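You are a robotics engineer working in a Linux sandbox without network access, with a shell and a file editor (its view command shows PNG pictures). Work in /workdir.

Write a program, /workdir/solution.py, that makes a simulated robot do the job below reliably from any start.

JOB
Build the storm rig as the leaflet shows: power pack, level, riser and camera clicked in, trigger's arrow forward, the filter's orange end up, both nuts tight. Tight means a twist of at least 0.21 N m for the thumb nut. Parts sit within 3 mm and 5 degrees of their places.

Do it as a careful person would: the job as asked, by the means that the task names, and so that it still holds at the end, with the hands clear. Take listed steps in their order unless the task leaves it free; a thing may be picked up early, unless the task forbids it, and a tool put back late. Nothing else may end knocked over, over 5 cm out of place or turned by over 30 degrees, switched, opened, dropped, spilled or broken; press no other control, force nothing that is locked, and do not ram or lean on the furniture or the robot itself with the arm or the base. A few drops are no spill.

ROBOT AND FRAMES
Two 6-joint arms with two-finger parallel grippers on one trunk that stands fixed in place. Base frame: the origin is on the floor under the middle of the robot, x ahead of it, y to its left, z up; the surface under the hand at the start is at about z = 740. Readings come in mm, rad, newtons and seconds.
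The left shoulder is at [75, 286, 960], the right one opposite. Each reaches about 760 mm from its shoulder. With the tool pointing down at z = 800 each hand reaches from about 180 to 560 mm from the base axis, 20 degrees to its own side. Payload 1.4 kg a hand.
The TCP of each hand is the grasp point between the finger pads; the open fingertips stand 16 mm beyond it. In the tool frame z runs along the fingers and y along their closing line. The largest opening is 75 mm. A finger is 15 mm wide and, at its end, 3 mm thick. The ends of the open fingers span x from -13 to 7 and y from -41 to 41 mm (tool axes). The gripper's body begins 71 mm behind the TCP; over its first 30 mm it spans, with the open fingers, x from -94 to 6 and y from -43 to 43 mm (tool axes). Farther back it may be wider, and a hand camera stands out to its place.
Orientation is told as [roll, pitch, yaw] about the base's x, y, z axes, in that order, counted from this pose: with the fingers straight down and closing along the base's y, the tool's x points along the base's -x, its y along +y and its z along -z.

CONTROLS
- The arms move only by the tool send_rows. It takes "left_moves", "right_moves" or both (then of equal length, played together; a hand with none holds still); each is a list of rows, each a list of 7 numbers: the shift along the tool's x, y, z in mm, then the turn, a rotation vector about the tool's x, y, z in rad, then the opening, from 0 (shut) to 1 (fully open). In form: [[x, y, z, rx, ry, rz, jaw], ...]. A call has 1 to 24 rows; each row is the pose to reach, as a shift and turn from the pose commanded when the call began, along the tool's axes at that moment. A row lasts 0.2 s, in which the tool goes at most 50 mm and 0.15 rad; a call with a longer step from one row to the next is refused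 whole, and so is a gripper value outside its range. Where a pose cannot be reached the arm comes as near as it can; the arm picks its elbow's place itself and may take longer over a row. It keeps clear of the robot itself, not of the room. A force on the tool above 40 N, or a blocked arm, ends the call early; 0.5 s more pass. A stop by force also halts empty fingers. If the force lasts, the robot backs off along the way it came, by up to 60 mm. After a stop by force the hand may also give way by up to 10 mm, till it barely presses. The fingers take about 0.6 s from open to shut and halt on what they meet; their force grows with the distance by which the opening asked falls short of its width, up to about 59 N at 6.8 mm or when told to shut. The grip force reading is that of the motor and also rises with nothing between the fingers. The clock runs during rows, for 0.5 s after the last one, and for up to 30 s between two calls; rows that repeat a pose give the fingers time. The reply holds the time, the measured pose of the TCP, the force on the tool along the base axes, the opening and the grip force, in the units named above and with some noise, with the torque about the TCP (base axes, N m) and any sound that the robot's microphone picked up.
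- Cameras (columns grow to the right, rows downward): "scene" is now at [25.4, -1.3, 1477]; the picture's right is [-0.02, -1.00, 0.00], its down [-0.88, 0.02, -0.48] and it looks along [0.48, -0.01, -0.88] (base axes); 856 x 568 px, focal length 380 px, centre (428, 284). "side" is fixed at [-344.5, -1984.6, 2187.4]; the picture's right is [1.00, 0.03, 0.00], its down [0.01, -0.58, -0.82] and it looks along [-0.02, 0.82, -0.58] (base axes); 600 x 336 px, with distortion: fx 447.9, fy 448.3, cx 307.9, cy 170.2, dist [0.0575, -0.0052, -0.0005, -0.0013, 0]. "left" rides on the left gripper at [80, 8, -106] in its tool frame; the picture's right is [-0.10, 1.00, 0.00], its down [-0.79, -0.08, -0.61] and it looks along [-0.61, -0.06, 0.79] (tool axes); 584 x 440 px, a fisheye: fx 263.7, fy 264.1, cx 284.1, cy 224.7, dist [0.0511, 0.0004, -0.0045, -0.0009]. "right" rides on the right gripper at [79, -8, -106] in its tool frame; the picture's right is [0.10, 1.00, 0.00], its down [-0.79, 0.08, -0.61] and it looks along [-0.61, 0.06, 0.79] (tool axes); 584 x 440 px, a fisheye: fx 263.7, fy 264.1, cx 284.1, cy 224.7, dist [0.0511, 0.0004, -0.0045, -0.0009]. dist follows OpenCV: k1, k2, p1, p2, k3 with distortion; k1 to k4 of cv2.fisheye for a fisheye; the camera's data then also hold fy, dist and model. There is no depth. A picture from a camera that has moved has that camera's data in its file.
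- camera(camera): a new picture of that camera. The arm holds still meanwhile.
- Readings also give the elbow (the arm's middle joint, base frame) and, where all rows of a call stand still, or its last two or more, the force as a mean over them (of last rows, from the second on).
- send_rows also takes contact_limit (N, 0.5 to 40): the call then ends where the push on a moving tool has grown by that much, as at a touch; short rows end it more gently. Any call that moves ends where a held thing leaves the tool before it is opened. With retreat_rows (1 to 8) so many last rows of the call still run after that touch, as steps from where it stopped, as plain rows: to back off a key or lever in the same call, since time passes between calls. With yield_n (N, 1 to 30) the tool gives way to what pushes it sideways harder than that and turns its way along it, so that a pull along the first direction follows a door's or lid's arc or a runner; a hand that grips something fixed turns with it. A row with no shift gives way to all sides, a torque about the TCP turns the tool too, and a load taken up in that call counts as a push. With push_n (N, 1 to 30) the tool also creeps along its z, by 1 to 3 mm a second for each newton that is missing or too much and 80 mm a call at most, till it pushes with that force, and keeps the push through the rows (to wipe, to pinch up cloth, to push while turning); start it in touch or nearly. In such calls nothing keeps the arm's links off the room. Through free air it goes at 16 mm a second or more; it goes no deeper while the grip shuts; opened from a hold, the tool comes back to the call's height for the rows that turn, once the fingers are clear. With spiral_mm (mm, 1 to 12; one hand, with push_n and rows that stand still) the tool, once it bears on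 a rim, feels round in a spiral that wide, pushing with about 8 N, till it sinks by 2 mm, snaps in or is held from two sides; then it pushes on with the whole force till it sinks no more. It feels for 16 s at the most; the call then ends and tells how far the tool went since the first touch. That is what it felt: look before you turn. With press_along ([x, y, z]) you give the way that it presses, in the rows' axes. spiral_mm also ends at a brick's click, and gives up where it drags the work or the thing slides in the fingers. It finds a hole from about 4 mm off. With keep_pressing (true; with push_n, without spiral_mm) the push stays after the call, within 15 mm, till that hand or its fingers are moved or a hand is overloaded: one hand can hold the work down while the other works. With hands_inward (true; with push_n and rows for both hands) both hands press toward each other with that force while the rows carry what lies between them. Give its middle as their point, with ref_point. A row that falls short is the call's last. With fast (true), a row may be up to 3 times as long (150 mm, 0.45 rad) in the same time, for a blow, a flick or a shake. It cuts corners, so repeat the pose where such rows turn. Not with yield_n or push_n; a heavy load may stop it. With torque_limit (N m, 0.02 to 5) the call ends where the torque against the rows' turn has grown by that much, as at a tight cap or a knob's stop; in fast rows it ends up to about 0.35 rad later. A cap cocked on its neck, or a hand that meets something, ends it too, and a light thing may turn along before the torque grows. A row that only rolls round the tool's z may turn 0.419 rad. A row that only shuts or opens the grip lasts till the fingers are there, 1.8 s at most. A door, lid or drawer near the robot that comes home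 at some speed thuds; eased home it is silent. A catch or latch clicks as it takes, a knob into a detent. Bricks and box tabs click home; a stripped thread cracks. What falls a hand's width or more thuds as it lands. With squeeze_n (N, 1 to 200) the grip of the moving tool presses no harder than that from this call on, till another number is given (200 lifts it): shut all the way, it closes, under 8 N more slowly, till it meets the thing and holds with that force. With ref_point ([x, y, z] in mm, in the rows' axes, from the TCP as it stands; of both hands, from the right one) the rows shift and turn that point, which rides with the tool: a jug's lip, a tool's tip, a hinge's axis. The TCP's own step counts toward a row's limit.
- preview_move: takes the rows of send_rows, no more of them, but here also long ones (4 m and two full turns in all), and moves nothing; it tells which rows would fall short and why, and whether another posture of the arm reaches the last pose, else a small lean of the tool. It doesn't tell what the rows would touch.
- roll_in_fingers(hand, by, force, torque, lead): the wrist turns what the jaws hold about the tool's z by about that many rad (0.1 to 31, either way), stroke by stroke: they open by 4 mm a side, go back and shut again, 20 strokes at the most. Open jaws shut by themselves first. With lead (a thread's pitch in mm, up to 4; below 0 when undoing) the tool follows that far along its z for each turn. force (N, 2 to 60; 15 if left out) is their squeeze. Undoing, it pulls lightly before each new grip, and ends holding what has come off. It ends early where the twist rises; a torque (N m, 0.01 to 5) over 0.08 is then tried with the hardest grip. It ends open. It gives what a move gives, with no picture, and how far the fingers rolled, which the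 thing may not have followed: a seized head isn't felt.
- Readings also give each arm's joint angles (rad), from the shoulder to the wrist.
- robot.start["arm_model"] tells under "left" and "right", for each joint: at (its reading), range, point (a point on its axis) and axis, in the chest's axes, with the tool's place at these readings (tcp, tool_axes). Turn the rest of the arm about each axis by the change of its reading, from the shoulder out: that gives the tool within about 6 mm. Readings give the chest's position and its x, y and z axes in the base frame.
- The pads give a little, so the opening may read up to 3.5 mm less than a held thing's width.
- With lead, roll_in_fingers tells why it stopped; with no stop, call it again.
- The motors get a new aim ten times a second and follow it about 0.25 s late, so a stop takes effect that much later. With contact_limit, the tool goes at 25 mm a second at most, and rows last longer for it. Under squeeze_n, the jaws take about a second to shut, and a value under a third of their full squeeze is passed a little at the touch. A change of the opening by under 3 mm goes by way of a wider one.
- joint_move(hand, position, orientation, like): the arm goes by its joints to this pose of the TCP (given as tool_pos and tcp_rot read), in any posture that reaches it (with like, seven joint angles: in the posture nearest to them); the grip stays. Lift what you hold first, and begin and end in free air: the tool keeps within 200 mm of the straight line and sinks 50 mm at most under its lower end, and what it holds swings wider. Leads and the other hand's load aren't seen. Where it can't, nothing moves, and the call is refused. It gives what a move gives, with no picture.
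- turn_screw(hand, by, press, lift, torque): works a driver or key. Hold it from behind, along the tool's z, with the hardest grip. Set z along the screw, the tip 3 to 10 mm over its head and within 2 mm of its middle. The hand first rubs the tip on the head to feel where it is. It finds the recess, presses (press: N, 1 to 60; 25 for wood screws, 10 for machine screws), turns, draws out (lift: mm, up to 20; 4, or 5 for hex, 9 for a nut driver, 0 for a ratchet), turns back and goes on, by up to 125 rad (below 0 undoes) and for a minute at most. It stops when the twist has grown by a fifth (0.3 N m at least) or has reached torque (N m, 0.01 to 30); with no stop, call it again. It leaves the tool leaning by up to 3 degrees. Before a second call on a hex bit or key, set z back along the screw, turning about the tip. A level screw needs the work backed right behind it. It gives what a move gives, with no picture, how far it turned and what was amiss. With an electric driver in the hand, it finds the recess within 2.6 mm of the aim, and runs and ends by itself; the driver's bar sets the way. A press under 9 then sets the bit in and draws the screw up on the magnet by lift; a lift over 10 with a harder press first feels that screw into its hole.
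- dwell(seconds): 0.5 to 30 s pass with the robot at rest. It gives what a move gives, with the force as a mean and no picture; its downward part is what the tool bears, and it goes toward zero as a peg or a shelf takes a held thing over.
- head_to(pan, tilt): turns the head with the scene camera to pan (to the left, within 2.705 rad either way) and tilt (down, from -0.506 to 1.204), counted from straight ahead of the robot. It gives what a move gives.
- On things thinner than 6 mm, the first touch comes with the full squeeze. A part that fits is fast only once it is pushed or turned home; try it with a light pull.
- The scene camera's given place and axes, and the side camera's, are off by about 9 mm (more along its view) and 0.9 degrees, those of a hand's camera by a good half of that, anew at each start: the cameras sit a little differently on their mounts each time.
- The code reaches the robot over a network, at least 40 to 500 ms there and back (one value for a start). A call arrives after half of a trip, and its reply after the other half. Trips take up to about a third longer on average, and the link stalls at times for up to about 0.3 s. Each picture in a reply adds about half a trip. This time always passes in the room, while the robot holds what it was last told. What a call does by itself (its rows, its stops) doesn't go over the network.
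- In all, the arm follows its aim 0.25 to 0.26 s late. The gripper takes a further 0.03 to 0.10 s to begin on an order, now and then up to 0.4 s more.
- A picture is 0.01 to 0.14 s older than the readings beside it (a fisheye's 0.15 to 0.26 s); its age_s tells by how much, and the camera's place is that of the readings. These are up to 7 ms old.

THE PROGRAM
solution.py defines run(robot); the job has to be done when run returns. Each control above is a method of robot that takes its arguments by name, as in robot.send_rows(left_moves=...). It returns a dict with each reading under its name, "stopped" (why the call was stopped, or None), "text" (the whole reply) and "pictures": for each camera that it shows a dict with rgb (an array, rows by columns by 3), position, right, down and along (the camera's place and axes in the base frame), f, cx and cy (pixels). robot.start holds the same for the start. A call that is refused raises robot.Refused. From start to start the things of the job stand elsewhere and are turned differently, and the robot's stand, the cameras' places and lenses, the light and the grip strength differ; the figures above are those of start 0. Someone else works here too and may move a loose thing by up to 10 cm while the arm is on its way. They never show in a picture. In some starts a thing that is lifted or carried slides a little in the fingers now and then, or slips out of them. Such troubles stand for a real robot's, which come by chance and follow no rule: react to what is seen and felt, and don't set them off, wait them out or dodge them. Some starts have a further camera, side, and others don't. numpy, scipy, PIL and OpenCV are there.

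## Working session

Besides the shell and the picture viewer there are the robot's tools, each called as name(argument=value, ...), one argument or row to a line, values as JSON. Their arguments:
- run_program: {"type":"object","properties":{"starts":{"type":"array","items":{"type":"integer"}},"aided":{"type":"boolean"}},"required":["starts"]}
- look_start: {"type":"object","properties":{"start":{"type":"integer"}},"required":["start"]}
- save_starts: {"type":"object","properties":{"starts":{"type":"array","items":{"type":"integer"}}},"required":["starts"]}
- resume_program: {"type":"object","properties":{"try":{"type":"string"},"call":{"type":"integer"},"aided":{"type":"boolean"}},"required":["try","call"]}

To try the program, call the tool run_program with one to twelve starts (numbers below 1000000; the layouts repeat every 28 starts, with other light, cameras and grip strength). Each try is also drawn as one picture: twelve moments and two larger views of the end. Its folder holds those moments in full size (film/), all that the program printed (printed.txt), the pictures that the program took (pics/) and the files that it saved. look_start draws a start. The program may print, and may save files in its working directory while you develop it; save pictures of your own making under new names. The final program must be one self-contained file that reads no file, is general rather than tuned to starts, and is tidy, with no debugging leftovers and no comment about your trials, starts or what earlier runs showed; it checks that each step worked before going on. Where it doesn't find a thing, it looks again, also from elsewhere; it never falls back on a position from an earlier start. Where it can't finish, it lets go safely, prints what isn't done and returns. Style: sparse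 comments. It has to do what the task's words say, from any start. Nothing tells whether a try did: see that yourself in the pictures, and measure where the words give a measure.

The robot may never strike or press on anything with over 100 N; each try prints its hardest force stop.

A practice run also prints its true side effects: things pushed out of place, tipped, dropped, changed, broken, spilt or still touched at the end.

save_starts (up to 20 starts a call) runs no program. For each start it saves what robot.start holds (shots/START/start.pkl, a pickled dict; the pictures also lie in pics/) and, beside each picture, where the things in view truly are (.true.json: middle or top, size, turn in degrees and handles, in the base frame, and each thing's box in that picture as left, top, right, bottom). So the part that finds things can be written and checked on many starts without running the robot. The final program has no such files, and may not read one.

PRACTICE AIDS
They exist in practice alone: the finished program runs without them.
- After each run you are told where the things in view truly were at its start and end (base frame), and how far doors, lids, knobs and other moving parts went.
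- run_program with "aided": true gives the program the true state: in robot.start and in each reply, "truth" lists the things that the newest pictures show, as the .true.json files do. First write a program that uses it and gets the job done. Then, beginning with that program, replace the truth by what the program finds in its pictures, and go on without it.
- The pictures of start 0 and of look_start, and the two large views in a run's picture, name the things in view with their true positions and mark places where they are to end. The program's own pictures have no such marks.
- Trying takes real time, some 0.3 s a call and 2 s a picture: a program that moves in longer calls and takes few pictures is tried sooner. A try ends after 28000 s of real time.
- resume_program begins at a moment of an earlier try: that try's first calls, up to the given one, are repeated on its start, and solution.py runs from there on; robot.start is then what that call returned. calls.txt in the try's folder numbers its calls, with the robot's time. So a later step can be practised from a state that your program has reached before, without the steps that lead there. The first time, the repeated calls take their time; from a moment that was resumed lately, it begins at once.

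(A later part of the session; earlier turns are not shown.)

```bash
cd /workdir && cat src/d_view.py src/e_arm.py src/f_belief.py
```

```text
# ---------------------------------------------------------------- pictures

FAINT, PALE = 0.2, 0.7


def told_pose(picture):
    axes = np.array([picture[k] for k in ('right', 'down', 'along')]).T
    return pose(picture['position'], Rotation.from_matrix(axes).as_matrix())


def tone(rgb):
    """Colours in units of how much a surface's look may vary."""
    t = np.log(np.maximum(rgb, 0) + 0.2) @ np.float32([[0.9, 5, 0], [0.9, -5, -5], [0.9, 0, 5]])
    t[..., 1:] /= np.sqrt(1 + norm(t[..., 1:]) / 1.5)[..., None]
    return t.astype(np.float32)


def likeness(a, b):
    return np.exp(-0.5 * ((a - b) ** 2).sum(-1))


class View:
    """One picture, with its colours scaled so that the table is a neutral 1."""

    def __init__(self, picture, camera):
        self.camera = camera
        self.f = np.array([picture['f'], picture.get('fy', picture['f'])])
        self.c = np.array([picture['cx'], picture['cy']])
        self.fisheye = np.array(picture['dist']) if picture.get('model') == 'fisheye' else None
        self.raw = np.asarray(picture['rgb'], np.float32)
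        self.size = np.array(self.raw.shape[1::-1])
        self.blocked = np.zeros(self.raw.shape[:2], np.uint8)
        self.rgb = self.tones = None

    def balance(self, spots, white):
        """Divides by the table's colour at `spots`, which mostly show it. `white` serves if they are too few."""
        light = 1.0
        if len(spots) > 40:
            logs = np.log(self.sample(spots, cv2.blur(self.raw, (3, 3))) + 1)
            feature = np.c_[logs.mean(1) * 0.25, logs[:, 0] - logs[:, 1], logs[:, 2] - logs[:, 1]]
            crowd = (norm(feature[:, None] - feature) < 0.04).sum(1) * np.exp(2 * logs.min(1))
            like = norm(feature - feature[crowd.argmax()]) < 0.06
            white = np.exp(np.median(logs[like], 0))

            def terms(uv):
                x, y = ((uv - self.c) / 300).T
                return np.stack([1 + 0 * x, x, y, x * x, x * y, y * y], 1)
            A, b = terms(spots[like]), (logs[like] - np.log(white)).mean(1)
            w = np.ones(len(b))
            for _ in range(4):
                k = np.linalg.solve(A.T @ (A * w[:, None]) + np.eye(6), A.T @ (w * b))
                w = 1 / (1 + ((b - A @ k) / 0.03) ** 2)
            coarse = terms(grid(*(np.linspace(0, n, 16) for n in self.size))) @ k
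            coarse = np.clip(coarse, (A @ k).min(), (A @ k).max()).reshape(16, 16).T
            light = cv2.resize(np.exp(coarse), tuple(self.size))[..., None]
        self.rgb = (self.raw / white / light).astype(np.float32)
        self.tones = tone(cv2.GaussianBlur(self.rgb, (0, 0), 0.6))
        return white

    def block(self, X, radii):
        X = apply(inv(self.camera.T), X)
        for uv, x, r in zip(self.project(X), X, radii):
            if x[2] > r:
                cv2.circle(self.blocked, tuple(uv.astype(int).tolist()), int(r * self.f[0] / x[2]) + 3, 1, -1)

    def project(self, X):
        if self.fisheye is None:
            return self.c + self.f * X[..., :2] / np.maximum(X[..., 2:], 1)
        r = np.hypot(X[..., 0], X[..., 1]) + 1e-9
        t = np.minimum(np.arctan2(r, X[..., 2]), 1.5)
        return self.c + self.f * X[..., :2] * (t * np.polyval([*self.fisheye[::-1], 1], t * t) / r)[..., None]

    def rays(self, uv):
        m = (np.asarray(uv, float) - self.c) / self.f
        if self.fisheye is None:
            return unit(np.concatenate([m, np.ones_like(m[..., :1])], -1))
        r = t = norm(m)[..., None] + 1e-9
        for _ in range(5):
            t = r / np.polyval([*self.fisheye[::-1], 1], t * t)
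        return np.concatenate([m / r * np.sin(t), np.cos(t)], -1)

    def pixel(self, X):
        return self.project(apply(inv(self.camera.T), X))

    def sample(self, uv, image):
        flat = np.asarray(uv, np.float32).reshape(-1, 2)
        if not len(flat):
            return np.zeros(np.shape(uv)[:-1] + image.shape[2:])
        spots = np.resize(flat, (-(-len(flat) // 512), 512, 2))
        out = cv2.remap(image, spots, None, cv2.INTER_LINEAR, borderMode=cv2.BORDER_REPLICATE)
        return out.reshape(-1, *image.shape[2:])[:len(flat)].reshape(np.shape(uv)[:-1] + image.shape[2:])

    def shows(self, uv, margin=3):
        inside = ((uv > margin) & (uv < self.size - 1 - margin)).all(-1)
        if self.fisheye is not None:
            inside &= norm(uv - self.c) < 296 - margin
        return inside & (self.sample(uv, self.blocked) == 0)


def first_hits(scene, dirs, shrink=0.0, up=EZ):
    """Casts rays from the camera into a list of (shape, pose in the camera's frame)."""
    best, owner = np.full(len(dirs), np.inf), np.full(len(dirs), -1)
    colour, normal = np.tile([0.92, 0.92, 0.92, 1], (len(dirs), 1)), np.zeros((len(dirs), 3))
    for i, (shape, M) in enumerate(scene):
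        t, which, n = shape.cast(-M[:3, 3] @ M[:3, :3], dirs @ M[:3, :3], shrink)
        m = t < best
        best[m], owner[m], colour[m], normal[m] = t[m], i, shape.colours[which[m]], n[m] @ M[:3, :3].T
    shade = colour[:, 3] + (1 - colour[:, 3]) * np.maximum(normal @ up, 0)
    return best, owner, colour[:, :3] * shade[:, None], normal


def thinned(index, most):
    return index[np.unique(np.linspace(0, len(index) - 1, min(most, len(index))).astype(int))]


class Match:
    """Compares parts, a list of (shape, pose in the subject's frame), with a picture.

    M stands for the subject's pose in the camera's frame; `others` may hide it.
    A `stray` subject may lie anywhere: its whole outline has to show, and bright metal may mirror anything.
    """

    def __init__(self, view, parts, others, stray=False):
        self.view, self.parts, self.others, self.stray, self.up = view, parts, others, stray, view.camera.T[2, :3]
        self.skin = np.vstack([apply(L, shape.skin) for shape, L in parts])
        self.middle = (self.skin.min(0) + self.skin.max(0)) / 2
        self.reach = norm(self.skin - self.middle).max()

    def glossy(self, colours):
        return self.stray & (colours.min(-1) > 0.65)

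    def alike(self, uv, colours):
        off = self.view.sample(uv, self.view.tones) - tone(colours)
        off[..., 0] -= self.glossy(colours) * np.clip(off[..., 0], 0, 1.5)
        return likeness(off, 0)

    def size(self, M):
        return self.view.f[0] * self.reach / max(norm(apply(M, self.middle)), self.reach)

    def nearby(self, M, extra=0.0):
        def cone(X, reach):
            return unit(X), np.arcsin(reach / norm(X)) if reach < norm(X) else PI
        axis, width = cone(apply(M, self.middle), self.reach)
        cones = [cone(apply(N, shape.middle), shape.reach) for shape, N in self.others]
        return [other for other, (a, w) in zip(self.others, cones) if np.arccos(min(a @ axis, 1)) < width + w + extra]

    def edges(self, M, others, most):
        """The edge points that the picture should show, with the colours to either side."""
        view, own = self.view, [(shape, M @ L) for shape, L in self.parts]
        rows = []
        for (shape, L), (_, N) in zip(self.parts, own):
            P, T, fillet, keep = shape.outline(inv(N)[:3, 3])
            rows.append(np.c_[apply(L, P), T @ L[:3, :3].T, fillet][keep])
        rows = np.vstack(rows)
        P, fillet, X = rows[:, :3], rows[:, 6], apply(M, rows[:, :3])
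        uv = view.project(X)
        along = view.project(X + rows[:, 3:6] @ M[:3, :3].T) - uv
        index = thinned(np.flatnonzero(view.shows(uv) & (X[:, 2] > 5) & (norm(along) > 0.12)), 3 * most)
        scene = own + others
        index = thinned(index[first_hits(scene, unit(X[index]), 0.3)[0] > norm(X[index]) - 0.5 - 1.5 * fillet[index]], most)
        uv, normal = uv[index], unit(along[index]) @ [[0, 1], [-1, 0]]
        aside = normal * (1.2 + 0.45 * fillet[index] * view.f[0] / norm(X[index]))[:, None]
        sides = first_hits(scene, view.rays(np.vstack([uv - aside, uv + aside])), up=self.up)
        (t0, t1), (o0, o1), (c0, c1), (n0, n1) = (np.split(x, 2) for x in sides)
        strong = norm(c1 - c0) > 0.2
        crease = ((n0 * n1).sum(1) < 0.8) | (o0 != o1) | (np.abs(np.minimum(t0, 1e4) - np.minimum(t1, 1e4)) > 8)
        in0, in1 = ((o >= 0) & (o < len(own)) for o in (o0, o1))
        real, outward = (strong | crease) & (in0 | in1), normal * (1.0 * in0 - in1)[:, None]
        trust = np.where((in0 != in1) & self.glossy(np.where(in0[:, None], c0, c1)), PALE, np.where(strong, 1, FAINT))
        return Edges(view, *(values[real] for values in (P[index], uv, normal, outward, c1 - c0, trust)))

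    def face(self, M, others, most):
        """Pixels that the parts should cover, their colours, and which of them nothing else hides."""
        view, own = self.view, [(shape, M @ L) for shape, L in self.parts]
        uv = np.clip(view.project(apply(M, self.skin)), -100, view.size + 100)
        lo, hi = uv.min(0) - 1, uv.max(0) + 1
        step = max(1.0, np.sqrt(np.prod(hi - lo) / (3 * most)))
        uv = grid(*(np.arange(a + step / 2, b, step) for a, b in zip(lo, hi)))
        depth, owner, colour, _ = first_hits(own, view.rays(uv), up=self.up)
        index = thinned(np.flatnonzero(owner >= 0), most)
        free = view.shows(uv[index]) & (first_hits(others, view.rays(uv[index]))[0] > depth[index])
        return uv[index], colour[index], free

    def colours(self, M):
        """The share of the parts that is in sight, and how well its colours agree. Near the hand it may lie in shadow."""
        uv, colours, free = self.face(M, self.nearby(M), 400)
        if free.sum() < 5:
            return 0.0, 0.0
        shades = (1, 0.75, 0.5) if norm(apply(M, self.middle)) < 180 else (1,)
        return free.mean(), max(self.alike(uv[free], shade * colours[free]).mean() for shade in shades)

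    def favour(self, M, N=None):
        """From -1 to 1: how the picture sides with M against N, or against no subject, where their colours differ widely."""
        others = self.nearby(M)
        uv = np.vstack([uv[free] for uv, _, free in (self.face(P, others, 1500) for P in (M, N) if P is not None)])
        scenes = [[(shape, P @ L) for shape, L in self.parts if P is not None] + others for P in (M, N)]
        due = [tone(first_hits(scene, self.view.rays(uv), up=self.up)[2]) for scene in scenes]
        shown, apart = self.view.sample(uv, self.view.tones), norm(due[0] - due[1])
        votes = (norm(shown - due[1]) - norm(shown - due[0])) / np.maximum(apart, 1)
        return votes[apart > 1.5].sum() / ((apart > 1.5).sum() + 15)

    def pixel_rates(self, M):
        moved = self.view.project(apply(M @ twist(np.vstack([np.zeros(6), 1e-4 * np.eye(6)])), self.middle))
        return moved[0], (moved[1:] - moved[0]).T / 1e-4

    def search(self, M, spread, turns):
        """Shifts and turns the parts' look across the picture. Gives (score, pose) for each turn."""
        view, size = self.view, self.size(M)
        centre, J = self.pixel_rates(M)
        C = J @ spread @ J.T + np.eye(2)
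        span = np.minimum(3 * np.sqrt(np.diag(C)), 110)
        step = max(np.clip(size / 22, 1, 3.5), np.sqrt(span.prod() / 350))
        shifts = grid(*(np.arange(-(s // step), s // step + 1) * step for s in span))
        far = ((shifts @ np.linalg.inv(C)) * shifts).sum(1)
        shifts, far = shifts[far < 9.5][:, None], far[far < 9.5]
        soft = cv2.GaussianBlur(view.rgb, (0, 0), 0.5 * step)
        hiders = self.hiders(M, centre, span + 1.3 * size)
        found = []
        for turn in turns:
            N = M @ pose(self.middle) @ spin(2, turn) @ pose(-self.middle)
            edges, (uv, colours, _) = self.edges(N, [], 110), self.face(N, [], 90)
            if len(edges.uv) < 6 or len(uv) < 4:
                continue
            at, across = edges.uv + shifts, (0.7 + 0.8 * step) * edges.normal
            response = np.minimum(edges.response(view.sample(at + across, soft) - view.sample(at - across, soft)), 1)
            alike = self.alike(uv + shifts, colours)
            score = 1 - 0.012 * far
            for value, where, weight in ((response, at, edges.trust), (alike, uv + shifts, np.ones(len(uv)))):
                score = score * ((value + (0.4 - value) * view.sample(where, hiders)) @ weight) / weight.sum()
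            found.append((score.max(), self.steer(N, spread, centre + shifts[score.argmax(), 0])))
        return found

    def hiders(self, M, centre, span):
        """1 at the pixels about `centre` where something lies before the parts."""
        view = self.view
        mask = np.ones(view.blocked.shape, np.float32)
        lo, hi = np.maximum(centre - span, 1).astype(int), np.minimum(centre + span, view.size - 1).astype(int)
        if (hi > lo + 1).all():
            counts = np.minimum(hi - lo, 70)
            uv = grid(*(np.linspace(a, b, n) for a, b, n in zip(lo, hi - 1, counts)))
            depth = first_hits(self.nearby(M, span.max() / view.f[0]), view.rays(uv))[0]
            hidden = (depth < norm(apply(M, self.middle)) + 0.3 * self.reach) | ~view.shows(uv, 1)
            mask[lo[1]:hi[1], lo[0]:hi[0]] = cv2.resize(np.float32(hidden.reshape(counts).T), tuple(hi - lo))
        return mask

    def steer(self, M, spread, target):
        for _ in range(3):
            centre, J = self.pixel_rates(M)
            M = M @ twist(spread @ J.T @ np.linalg.solve(J @ spread @ J.T + 0.1 * np.eye(2), target - centre))
        return M

    def refine(self, M, prior, spread, reaches):
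        """Fits the pose to the picture's edges. Gives it, the share of the edges found, and what they tell (6x6)."""
        stiff, others = np.linalg.inv(spread), self.nearby(M, 0.05)
        for reach in reaches:
            edges = self.edges(M, others, 450)
            if len(edges.uv) < 10:
                return M, 0.0, np.zeros((6, 6))
            offset, quality = edges.offsets(reach)
            length = edges.trust.sum() * min(1.0, 6 * self.size(M) / len(offset))
            weight = quality * edges.trust * min(length, 60) / edges.trust.sum() / 0.45 ** 2
            for width in np.linspace(reach, max(0.3 * reach, 0.6), 4):
                J, moved = edges.rates(M)
                miss = offset - moved
                w = weight / (1 + (miss / width) ** 2) ** 2
                info = J.T @ (J * w[:, None])
                M = M @ twist(np.linalg.solve(info + stiff, J.T @ (w * miss) + stiff @ untwist(inv(M) @ prior)))
        found, pale, weight = (quality > 0.3) & (np.abs(miss) < 1.2), edges.trust == PALE, edges.trust ** 2
        share = np.average(found, weights=weight)
        lopsided = self.stray * norm(((found - share) * weight) @ edges.outward) / weight.sum()
        if pale.mean() > 0.3:
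            share = min(share, found[pale].mean() + 0.1)
        return M, share * (1 - 1.5 * lopsided), info


class Edges:
    def __init__(self, view, P, uv, normal, outward, change, trust):
        self.view, self.P, self.uv, self.normal = view, P, uv, normal
        self.outward, self.change, self.trust = outward, change, trust

    def response(self, step):
        """How well the colour steps (..., edge, 3) match the expected ones; 1 is well."""
        signed = np.einsum('...ij,ij->...i', step, unit(self.change) / (0.1 + 0.3 * norm(self.change))[:, None])
        return np.where(self.trust == 1, np.maximum(signed, 0), norm(step) / 0.25)

    def offsets(self, reach):
        """Distance along each normal to the best matching step in the picture, and its quality."""
        s = np.arange(-reach - 1.5, reach + 1.6, 0.5)
        across, side = self.uv + s[:, None, None] * self.normal, self.normal @ [[0, 1], [-1, 0]]
        profile = sum(self.view.sample(across + k * side, self.view.rgb) for k in (-1, 0, 1)) / 3
        response = self.response(profile[4:] - profile[:-4])
        a, b, c, s = response[:-2], response[1:-1], response[2:], s[3:-3]
        merit = np.where((b >= a) & (b > c), np.minimum(b, 1.2) + 0.1 * b, 0) * np.exp(-(s[:, None] / reach) ** 2)
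        k, n = merit.argmax(0), np.arange(len(side))
        a, b, c = a[k, n], b[k, n], c[k, n]
        offset = s[k] + 0.25 * np.clip((a - c) / np.minimum(a - 2 * b + c, -1e-6), -1, 1)
        return offset, np.where(merit[k, n] > 0, np.clip((b - 0.2) / 0.6, 0, 1), 0)

    def rates(self, M):
        X = apply(M, self.P)
        uv = self.view.project(X)
        grad = ((self.view.project(X + 0.1 * M[:3, :3].T[:, None]) - uv) * self.normal).sum(-1).T * 10
        return np.hstack([grad, np.cross(self.P, grad)]), ((uv - self.uv) * self.normal).sum(1)


# ---------------------------------------------------------------- arm model

LIMITS = np.array([[-2.583, 3.019], [-1.536, 2.059], [0.45, 3.054], [-1.536, 1.536], [0.15, 2.99], [-2.059, 2.059]])
UPPER_ARM, FOREARM, ELBOW_BEND, WRIST = 264.0, np.hypot(60, 245), np.arctan2(60, 245), 74.0
FLANGE = pose((44, 0, 166.4))
TOOL_DOWN = pose(R=np.diag([-1.0, 1, -1]))
FULL_OPENING = 75.0
# Sections of a finger: z, back x, front x, thickness.
FINGER = np.array([(16, -5.3, 4.5, 2.9), (2, -17.8, 4.7, 5.2), (-14, -28.2, 5.6, 7.8), (-34, -41.1, 5.0, 16.9),
                   (-52, -57.1, 5.4, 23.9), (-62, -95, 7, 25), (-76, -95, 7, 25)])


def link_frames(side, q):
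    """Frames of the upper arm, forearm, wrist and tool for joint angles (..., 6)."""
    q = np.moveaxis(q, -1, 0)
    upper = pose((60, -300 * side, 960)) @ spin(2, side * q[0]) @ pose((20, 0, 0)) @ spin(1, q[1])
    fore = upper @ pose((0, 0, UPPER_ARM)) @ spin(1, q[2])
    wrist = fore @ pose((-60, 0, 245)) @ spin(1, q[3]) @ pose((0, 0, WRIST))
    tool = wrist @ spin(0, side * q[4]) @ spin(1, q[5]) @ spin(0, -side * PI / 2) @ FLANGE
    return upper, fore, wrist, tool


def joint_angles(side, T):
    hand = T @ inv(FLANGE) @ spin(0, side * PI / 2)
    x, y, z = np.moveaxis(hand[..., :3, 3] - (60, -300 * side, 960), -1, 0)
    heading = np.arctan2(y, x)
    M = spin(2, -heading) @ hand
    pitch = np.arctan2(side * M[..., 0, 1], side * M[..., 2, 1]) % (2 * PI)
    r, z = np.hypot(x, y) - 20 - WRIST * np.sin(pitch), z - WRIST * np.cos(pitch)
    elbow = np.arccos(np.clip((r * r + z * z - UPPER_ARM ** 2 - FOREARM ** 2) / (2 * UPPER_ARM * FOREARM), -1, 1))
    shoulder = np.arctan2(r, z) - np.arctan2(FOREARM * np.sin(elbow), UPPER_ARM + FOREARM * np.cos(elbow))
    return np.stack([side * heading, shoulder, elbow + ELBOW_BEND, pitch - shoulder - elbow - ELBOW_BEND,
                     np.arccos(np.clip(M[..., 1, 1], -1, 1)), np.arctan2(side * M[..., 1, 0], -side * M[..., 1, 2])], -1)


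def joint_room(q):
    return np.minimum(q - LIMITS[:, 0], LIMITS[:, 1] - q).min(-1)


def levers(q):
    """How far the hand's weight acts from each joint, in units of 300 mm."""
    pitch = q[..., 1:4].sum(-1)
    wrist = (WRIST + 76 * np.sin(q[..., 4])) * np.sin(pitch)
    elbow = wrist + FOREARM * np.sin(q[..., 1] + q[..., 2] - ELBOW_BEND)
    roll = -76 * np.cos(q[..., 4]) * np.cos(pitch)
    return np.stack([0 * roll, elbow + UPPER_ARM * np.sin(q[..., 1]), elbow, wrist, roll, 0 * roll], -1) / 300


class Kinematics:
    """The true pose of a tool for its joint readings."""
    OFFSET, SAG, BASE, TIP, SLACK, LOAD = (slice(k, k + 6) for k in range(0, 36, 6))
    MEAN = np.r_[np.zeros(6), 0, 0, 0.02, 0.03, 0.01, 0, np.zeros(6), 2.4, 0, -2.9, np.zeros(15)]
    SPREAD = np.r_[0.01, 0.01, 0.015, 0.035, 0.03, 0.04, 0, 0.01, 0.01, 0.015, 0.02, 0,
                   9, 4, 4, 0.008, 0.008, 0.003, 2, 1.5, 2, 0.005, 0.005, 0.005, np.full(6, 0.002), np.zeros(6)]

    def __init__(self, side, values):
        self.side, self.values = side, values
        root = pose((60, -300 * side, 960))
        self.base, self.tip = root @ twist(values[..., self.BASE]) @ inv(root), twist(values[..., self.TIP])

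    def bend(self, q):
        v = self.values
        return v[..., self.OFFSET] + v[..., self.SLACK] + (v[..., self.SAG] + v[..., self.LOAD]) * levers(q)

    def frames(self, q):
        *links, tool = (self.base @ T for T in link_frames(self.side, q + self.bend(q)))
        return *links, tool @ self.tip

    def joints(self, T):
        true = joint_angles(self.side, inv(self.base) @ T @ inv(self.tip))
        return true - self.bend(true - self.bend(true - self.bend(true)))


def finger_shape(side, sections):
    rings = [[(b, 0, z), (f, 0, z), (f, side * t, z), (b, side * 0.6 * t, z)][::side] for z, b, f, t in sections]
    return Shape([prism(BLACK, low, high) for high, low in zip(rings, rings[1:])])


FINGER_TIPS = {side: finger_shape(side, FINGER[:5]) for side in (-1, 1)}
FINGER_ROOTS = {side: finger_shape(side, np.array([(-49, -58, 8, 25), (-76, -95, 10, 28)])) for side in (-1, 1)}
GRIPPER_BODY = Shape([box(BLACK, (-95, 10), 92, (-125, -62))], 20)


def fingers(shapes, opening):
    return [(shape, pose((0, side * opening / 2, 0))) for side, shape in shapes.items()]


def finger_balls():
    balls = []
    for z in (14.5, 9, 2, -6, -15, -26, -39, -53, -68):
        back, front, thick = (np.interp(-z, -FINGER[:, 0], FINGER[:, k]) for k in (1, 2, 3))
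        r, back = thick / 2, back - 3
        balls += [(x, r, z, r) for x in np.linspace(back + r, front + 1 - r, int((front - back) / (7 + r)) + 2)]
    return np.array(balls)


FINGER_BALLS = finger_balls()
# Balls (x, y, z, radius) that fill each link, in the link's frame.
HAND_BALLS = np.array([(x, y, -82, 16) for x in (-80, -55, -30, -7) for y in (-31, 0, 31)]
                      + [(-44, 0, z, 33) for z in (-105, -135, -166)]
                      + [(-82, 0, -108, 18), (5, 0, -120, 16), (30, 0, -120, 16), (55, 0, -120, 18), (88, 0, -118, 26)])
WRIST_BALLS = np.array([(-72, 0, 0, 42), (-35, 0, -25, 35), (0, 0, -74, 45)])
FOREARM_BALLS = np.array([(0, 0, 0, 55), (-50, 0, 10, 58), (-50, 0, 55, 55), (-55, 0, 100, 50), (-60, 0, 145, 46),
                          (-60, 0, 190, 44)])
UPPER_BALLS = np.array([(0, 0, z, 45) for z in range(-90, 220, 50)])


def hand_balls(opening):
    finger = FINGER_BALLS + (0, opening / 2, 0, 0)
    return np.vstack([finger, finger * (1, -1, 1, 1), HAND_BALLS])


def segment_distance(X, a, b):
    """From points (n, m, 3) to the segments from a to b, each (3) or (n, 3)."""
    a, d = np.asarray(a, float)[..., None, :], (np.asarray(b, float) - a)[..., None, :]
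    s = np.clip(((X - a) * d).sum(-1) / (d * d).sum(-1), 0, 1)
    return norm(X - a - s[..., None] * d)


# ---------------------------------------------------------------- what the robot believes

class Belief:
    """A Kalman filter over the small errors of every frame: arms, cameras and things."""

    def __init__(self):
        self.frames, self.P = [], np.zeros((0, 0))

    def add(self, frame, spread):
        first = len(self.P)
        self.frames.append(frame)
        self.P = block_diag(self.P, np.diag(np.square(spread)))
        return np.arange(first, len(self.P))

    def relation(self, frame, base=None):
        """How the errors move `frame` against `base`, along the frame's own axes."""
        return adjoint(inv(frame.T)) @ (frame.jacobian() - (base.jacobian() if base else 0))

    def spread(self, frame, base=None):
        H = self.relation(frame, base)
        return H @ self.P @ H.T

    def correct(self, H, prior, shift, posterior):
        """Takes in that the quantity H, expected within `prior`, lies at `shift`, within `posterior`."""
        gain = self.P @ H.T @ np.linalg.inv(prior)
        self.P -= gain @ (prior - posterior) @ gain.T
        self.P = (self.P + self.P.T) / 2
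        change = gain @ shift
        for frame in self.frames:
            frame.nudge(change[frame.slot])

    def measure(self, H, miss, noise):
        S, N = H @ self.P @ H.T, np.diag(np.square(noise))
        self.correct(H, S + N, miss, 0 * N)

    def loosen(self, slot, spread, keep=1.0):
        """`spread` holds standard deviations, or a matrix with one column for each source of doubt."""
        keep, root = np.broadcast_to(keep, len(slot)), np.diag(spread) if np.ndim(spread) == 1 else spread
        self.P[slot] *= keep[:, None]
        self.P[:, slot] *= keep
        self.P[np.ix_(slot, slot)] += root @ root.T


class Frame:
    """A pose on a parent frame, or in the room."""

    def __init__(self, belief, local, spread, parent=None):
        self.belief, self.local, self.parent = belief, local, parent
        self.slot = belief.add(self, spread)

    @property
    def T(self):
        return self.parent.T @ self.local if self.parent else self.local

    def jacobian(self):
        J = self.parent.jacobian() if self.parent else np.zeros((6, len(self.belief.P)))
        J[:, self.slot] += adjoint(self.T)
        return J

    def nudge(self, change):
        self.local = self.local @ twist(change)

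    def reset(self, parent, local, spread):
        self.parent, self.local = parent, local
        self.belief.loosen(self.slot, spread, keep=0)

    def rides_on(self, other):
        return self is other or isinstance(self.parent, Frame) and self.parent.rides_on(other) or self.parent is other


class Thing(Frame):
    def __init__(self, belief, kind):
        super().__init__(belief, np.eye(4), np.zeros(6))
        self.kind, self.shape = kind, kind.shape
        self.known = self.examined = self.fallen = self.astray = False
        self.misses, self.front, self.not_at, self.haunts, self.setbacks = 0, 0.0, [], [], Counter()

    def lose(self, fallen=False):
        self.reset(None, self.T, np.zeros(6))
        self.known, self.misses, self.front = False, 0, 0.0
        self.fallen = self.astray = self.fallen or fallen

    def question(self):
        """Has it looked for anew, also where it was thought to lie."""
        self.haunts = [self.T]
        self.lose(fallen=True)

    def shows_poorly(self):
        return self.fallen and self.setbacks.total() > 2

    def doubt(self, base):
        """By how much its outside may lie off against another frame, in mm."""
        v = np.diag(self.belief.spread(self, base))
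        return 1.5 * np.sqrt(v[:2].max() + (0 if self.kind.round else v[5] * self.shape.hi[:2].max() ** 2))


class Arm:
    def __init__(self, belief, name):
        self.belief, self.name, self.side = belief, name, 1 if name == 'right' else -1
        self.kin = Kinematics(self.side, Kinematics.MEAN)
        self.slot = belief.add(self, Kinematics.SPREAD)
        self.q, self.opening, self.jaw = np.zeros(6), FULL_OPENING, FULL_OPENING
        self.held = self.grip = self.camera = None
        self.aim, self.failures, self.sure, self.borne = np.eye(4), 0, True, False
        self.nudge(0)
        self.grasp = Frame(belief, np.eye(4), np.zeros(6), self)

    def nudge(self, change):
        self.kin = Kinematics(self.side, self.kin.values + change)
        self.T, self.rates = self.kin.frames(self.q)[3], None

    def jacobian(self):
        if self.rates is None:
            others = Kinematics(self.side, self.kin.values + 1e-5 * np.eye(len(self.slot)))
            self.rates = untwist(others.frames(self.q)[3] @ inv(self.T)).T / 1e-5
        J = np.zeros((6, len(self.belief.P)))
        J[:, self.slot] = self.rates
        return J

    def forget(self, part, keep, spread):
        change = np.zeros(len(self.slot))
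        change[part] = self.kin.values[part] * (keep - 1)
        self.belief.loosen(self.slot[part], spread, keep)
        self.nudge(change)

    def read(self, told):
        """Takes a new reading of the tool's pose. The play in a joint changes as the joint turns."""
        q = joint_angles(self.side, told)
        keep, self.q = np.exp(-np.abs(q - self.q) / 0.03), q
        self.forget(Kinematics.SLACK, keep, Kinematics.SPREAD[Kinematics.SLACK] * np.sqrt(1 - keep ** 2))

    def bear(self, mass):
        self.forget(Kinematics.LOAD, 0.0, 0.015 * mass * (Kinematics.SPREAD[Kinematics.SAG] > 0))

    def regard_slid(self, distance):
        """Takes it that the held part hangs so much lower than was thought."""
        self.grasp.local = pose(-distance * EZ @ self.T[:3, :3]) @ self.grasp.local

    def holds(self):
        width = self.grip.width
        return max(width - (4.5 if self.grip.fine else 7), 0.35) < self.opening < width + (2.5 if self.grip.fine else 8)

    def told(self, q):
        return link_frames(self.side, q)[3]
```

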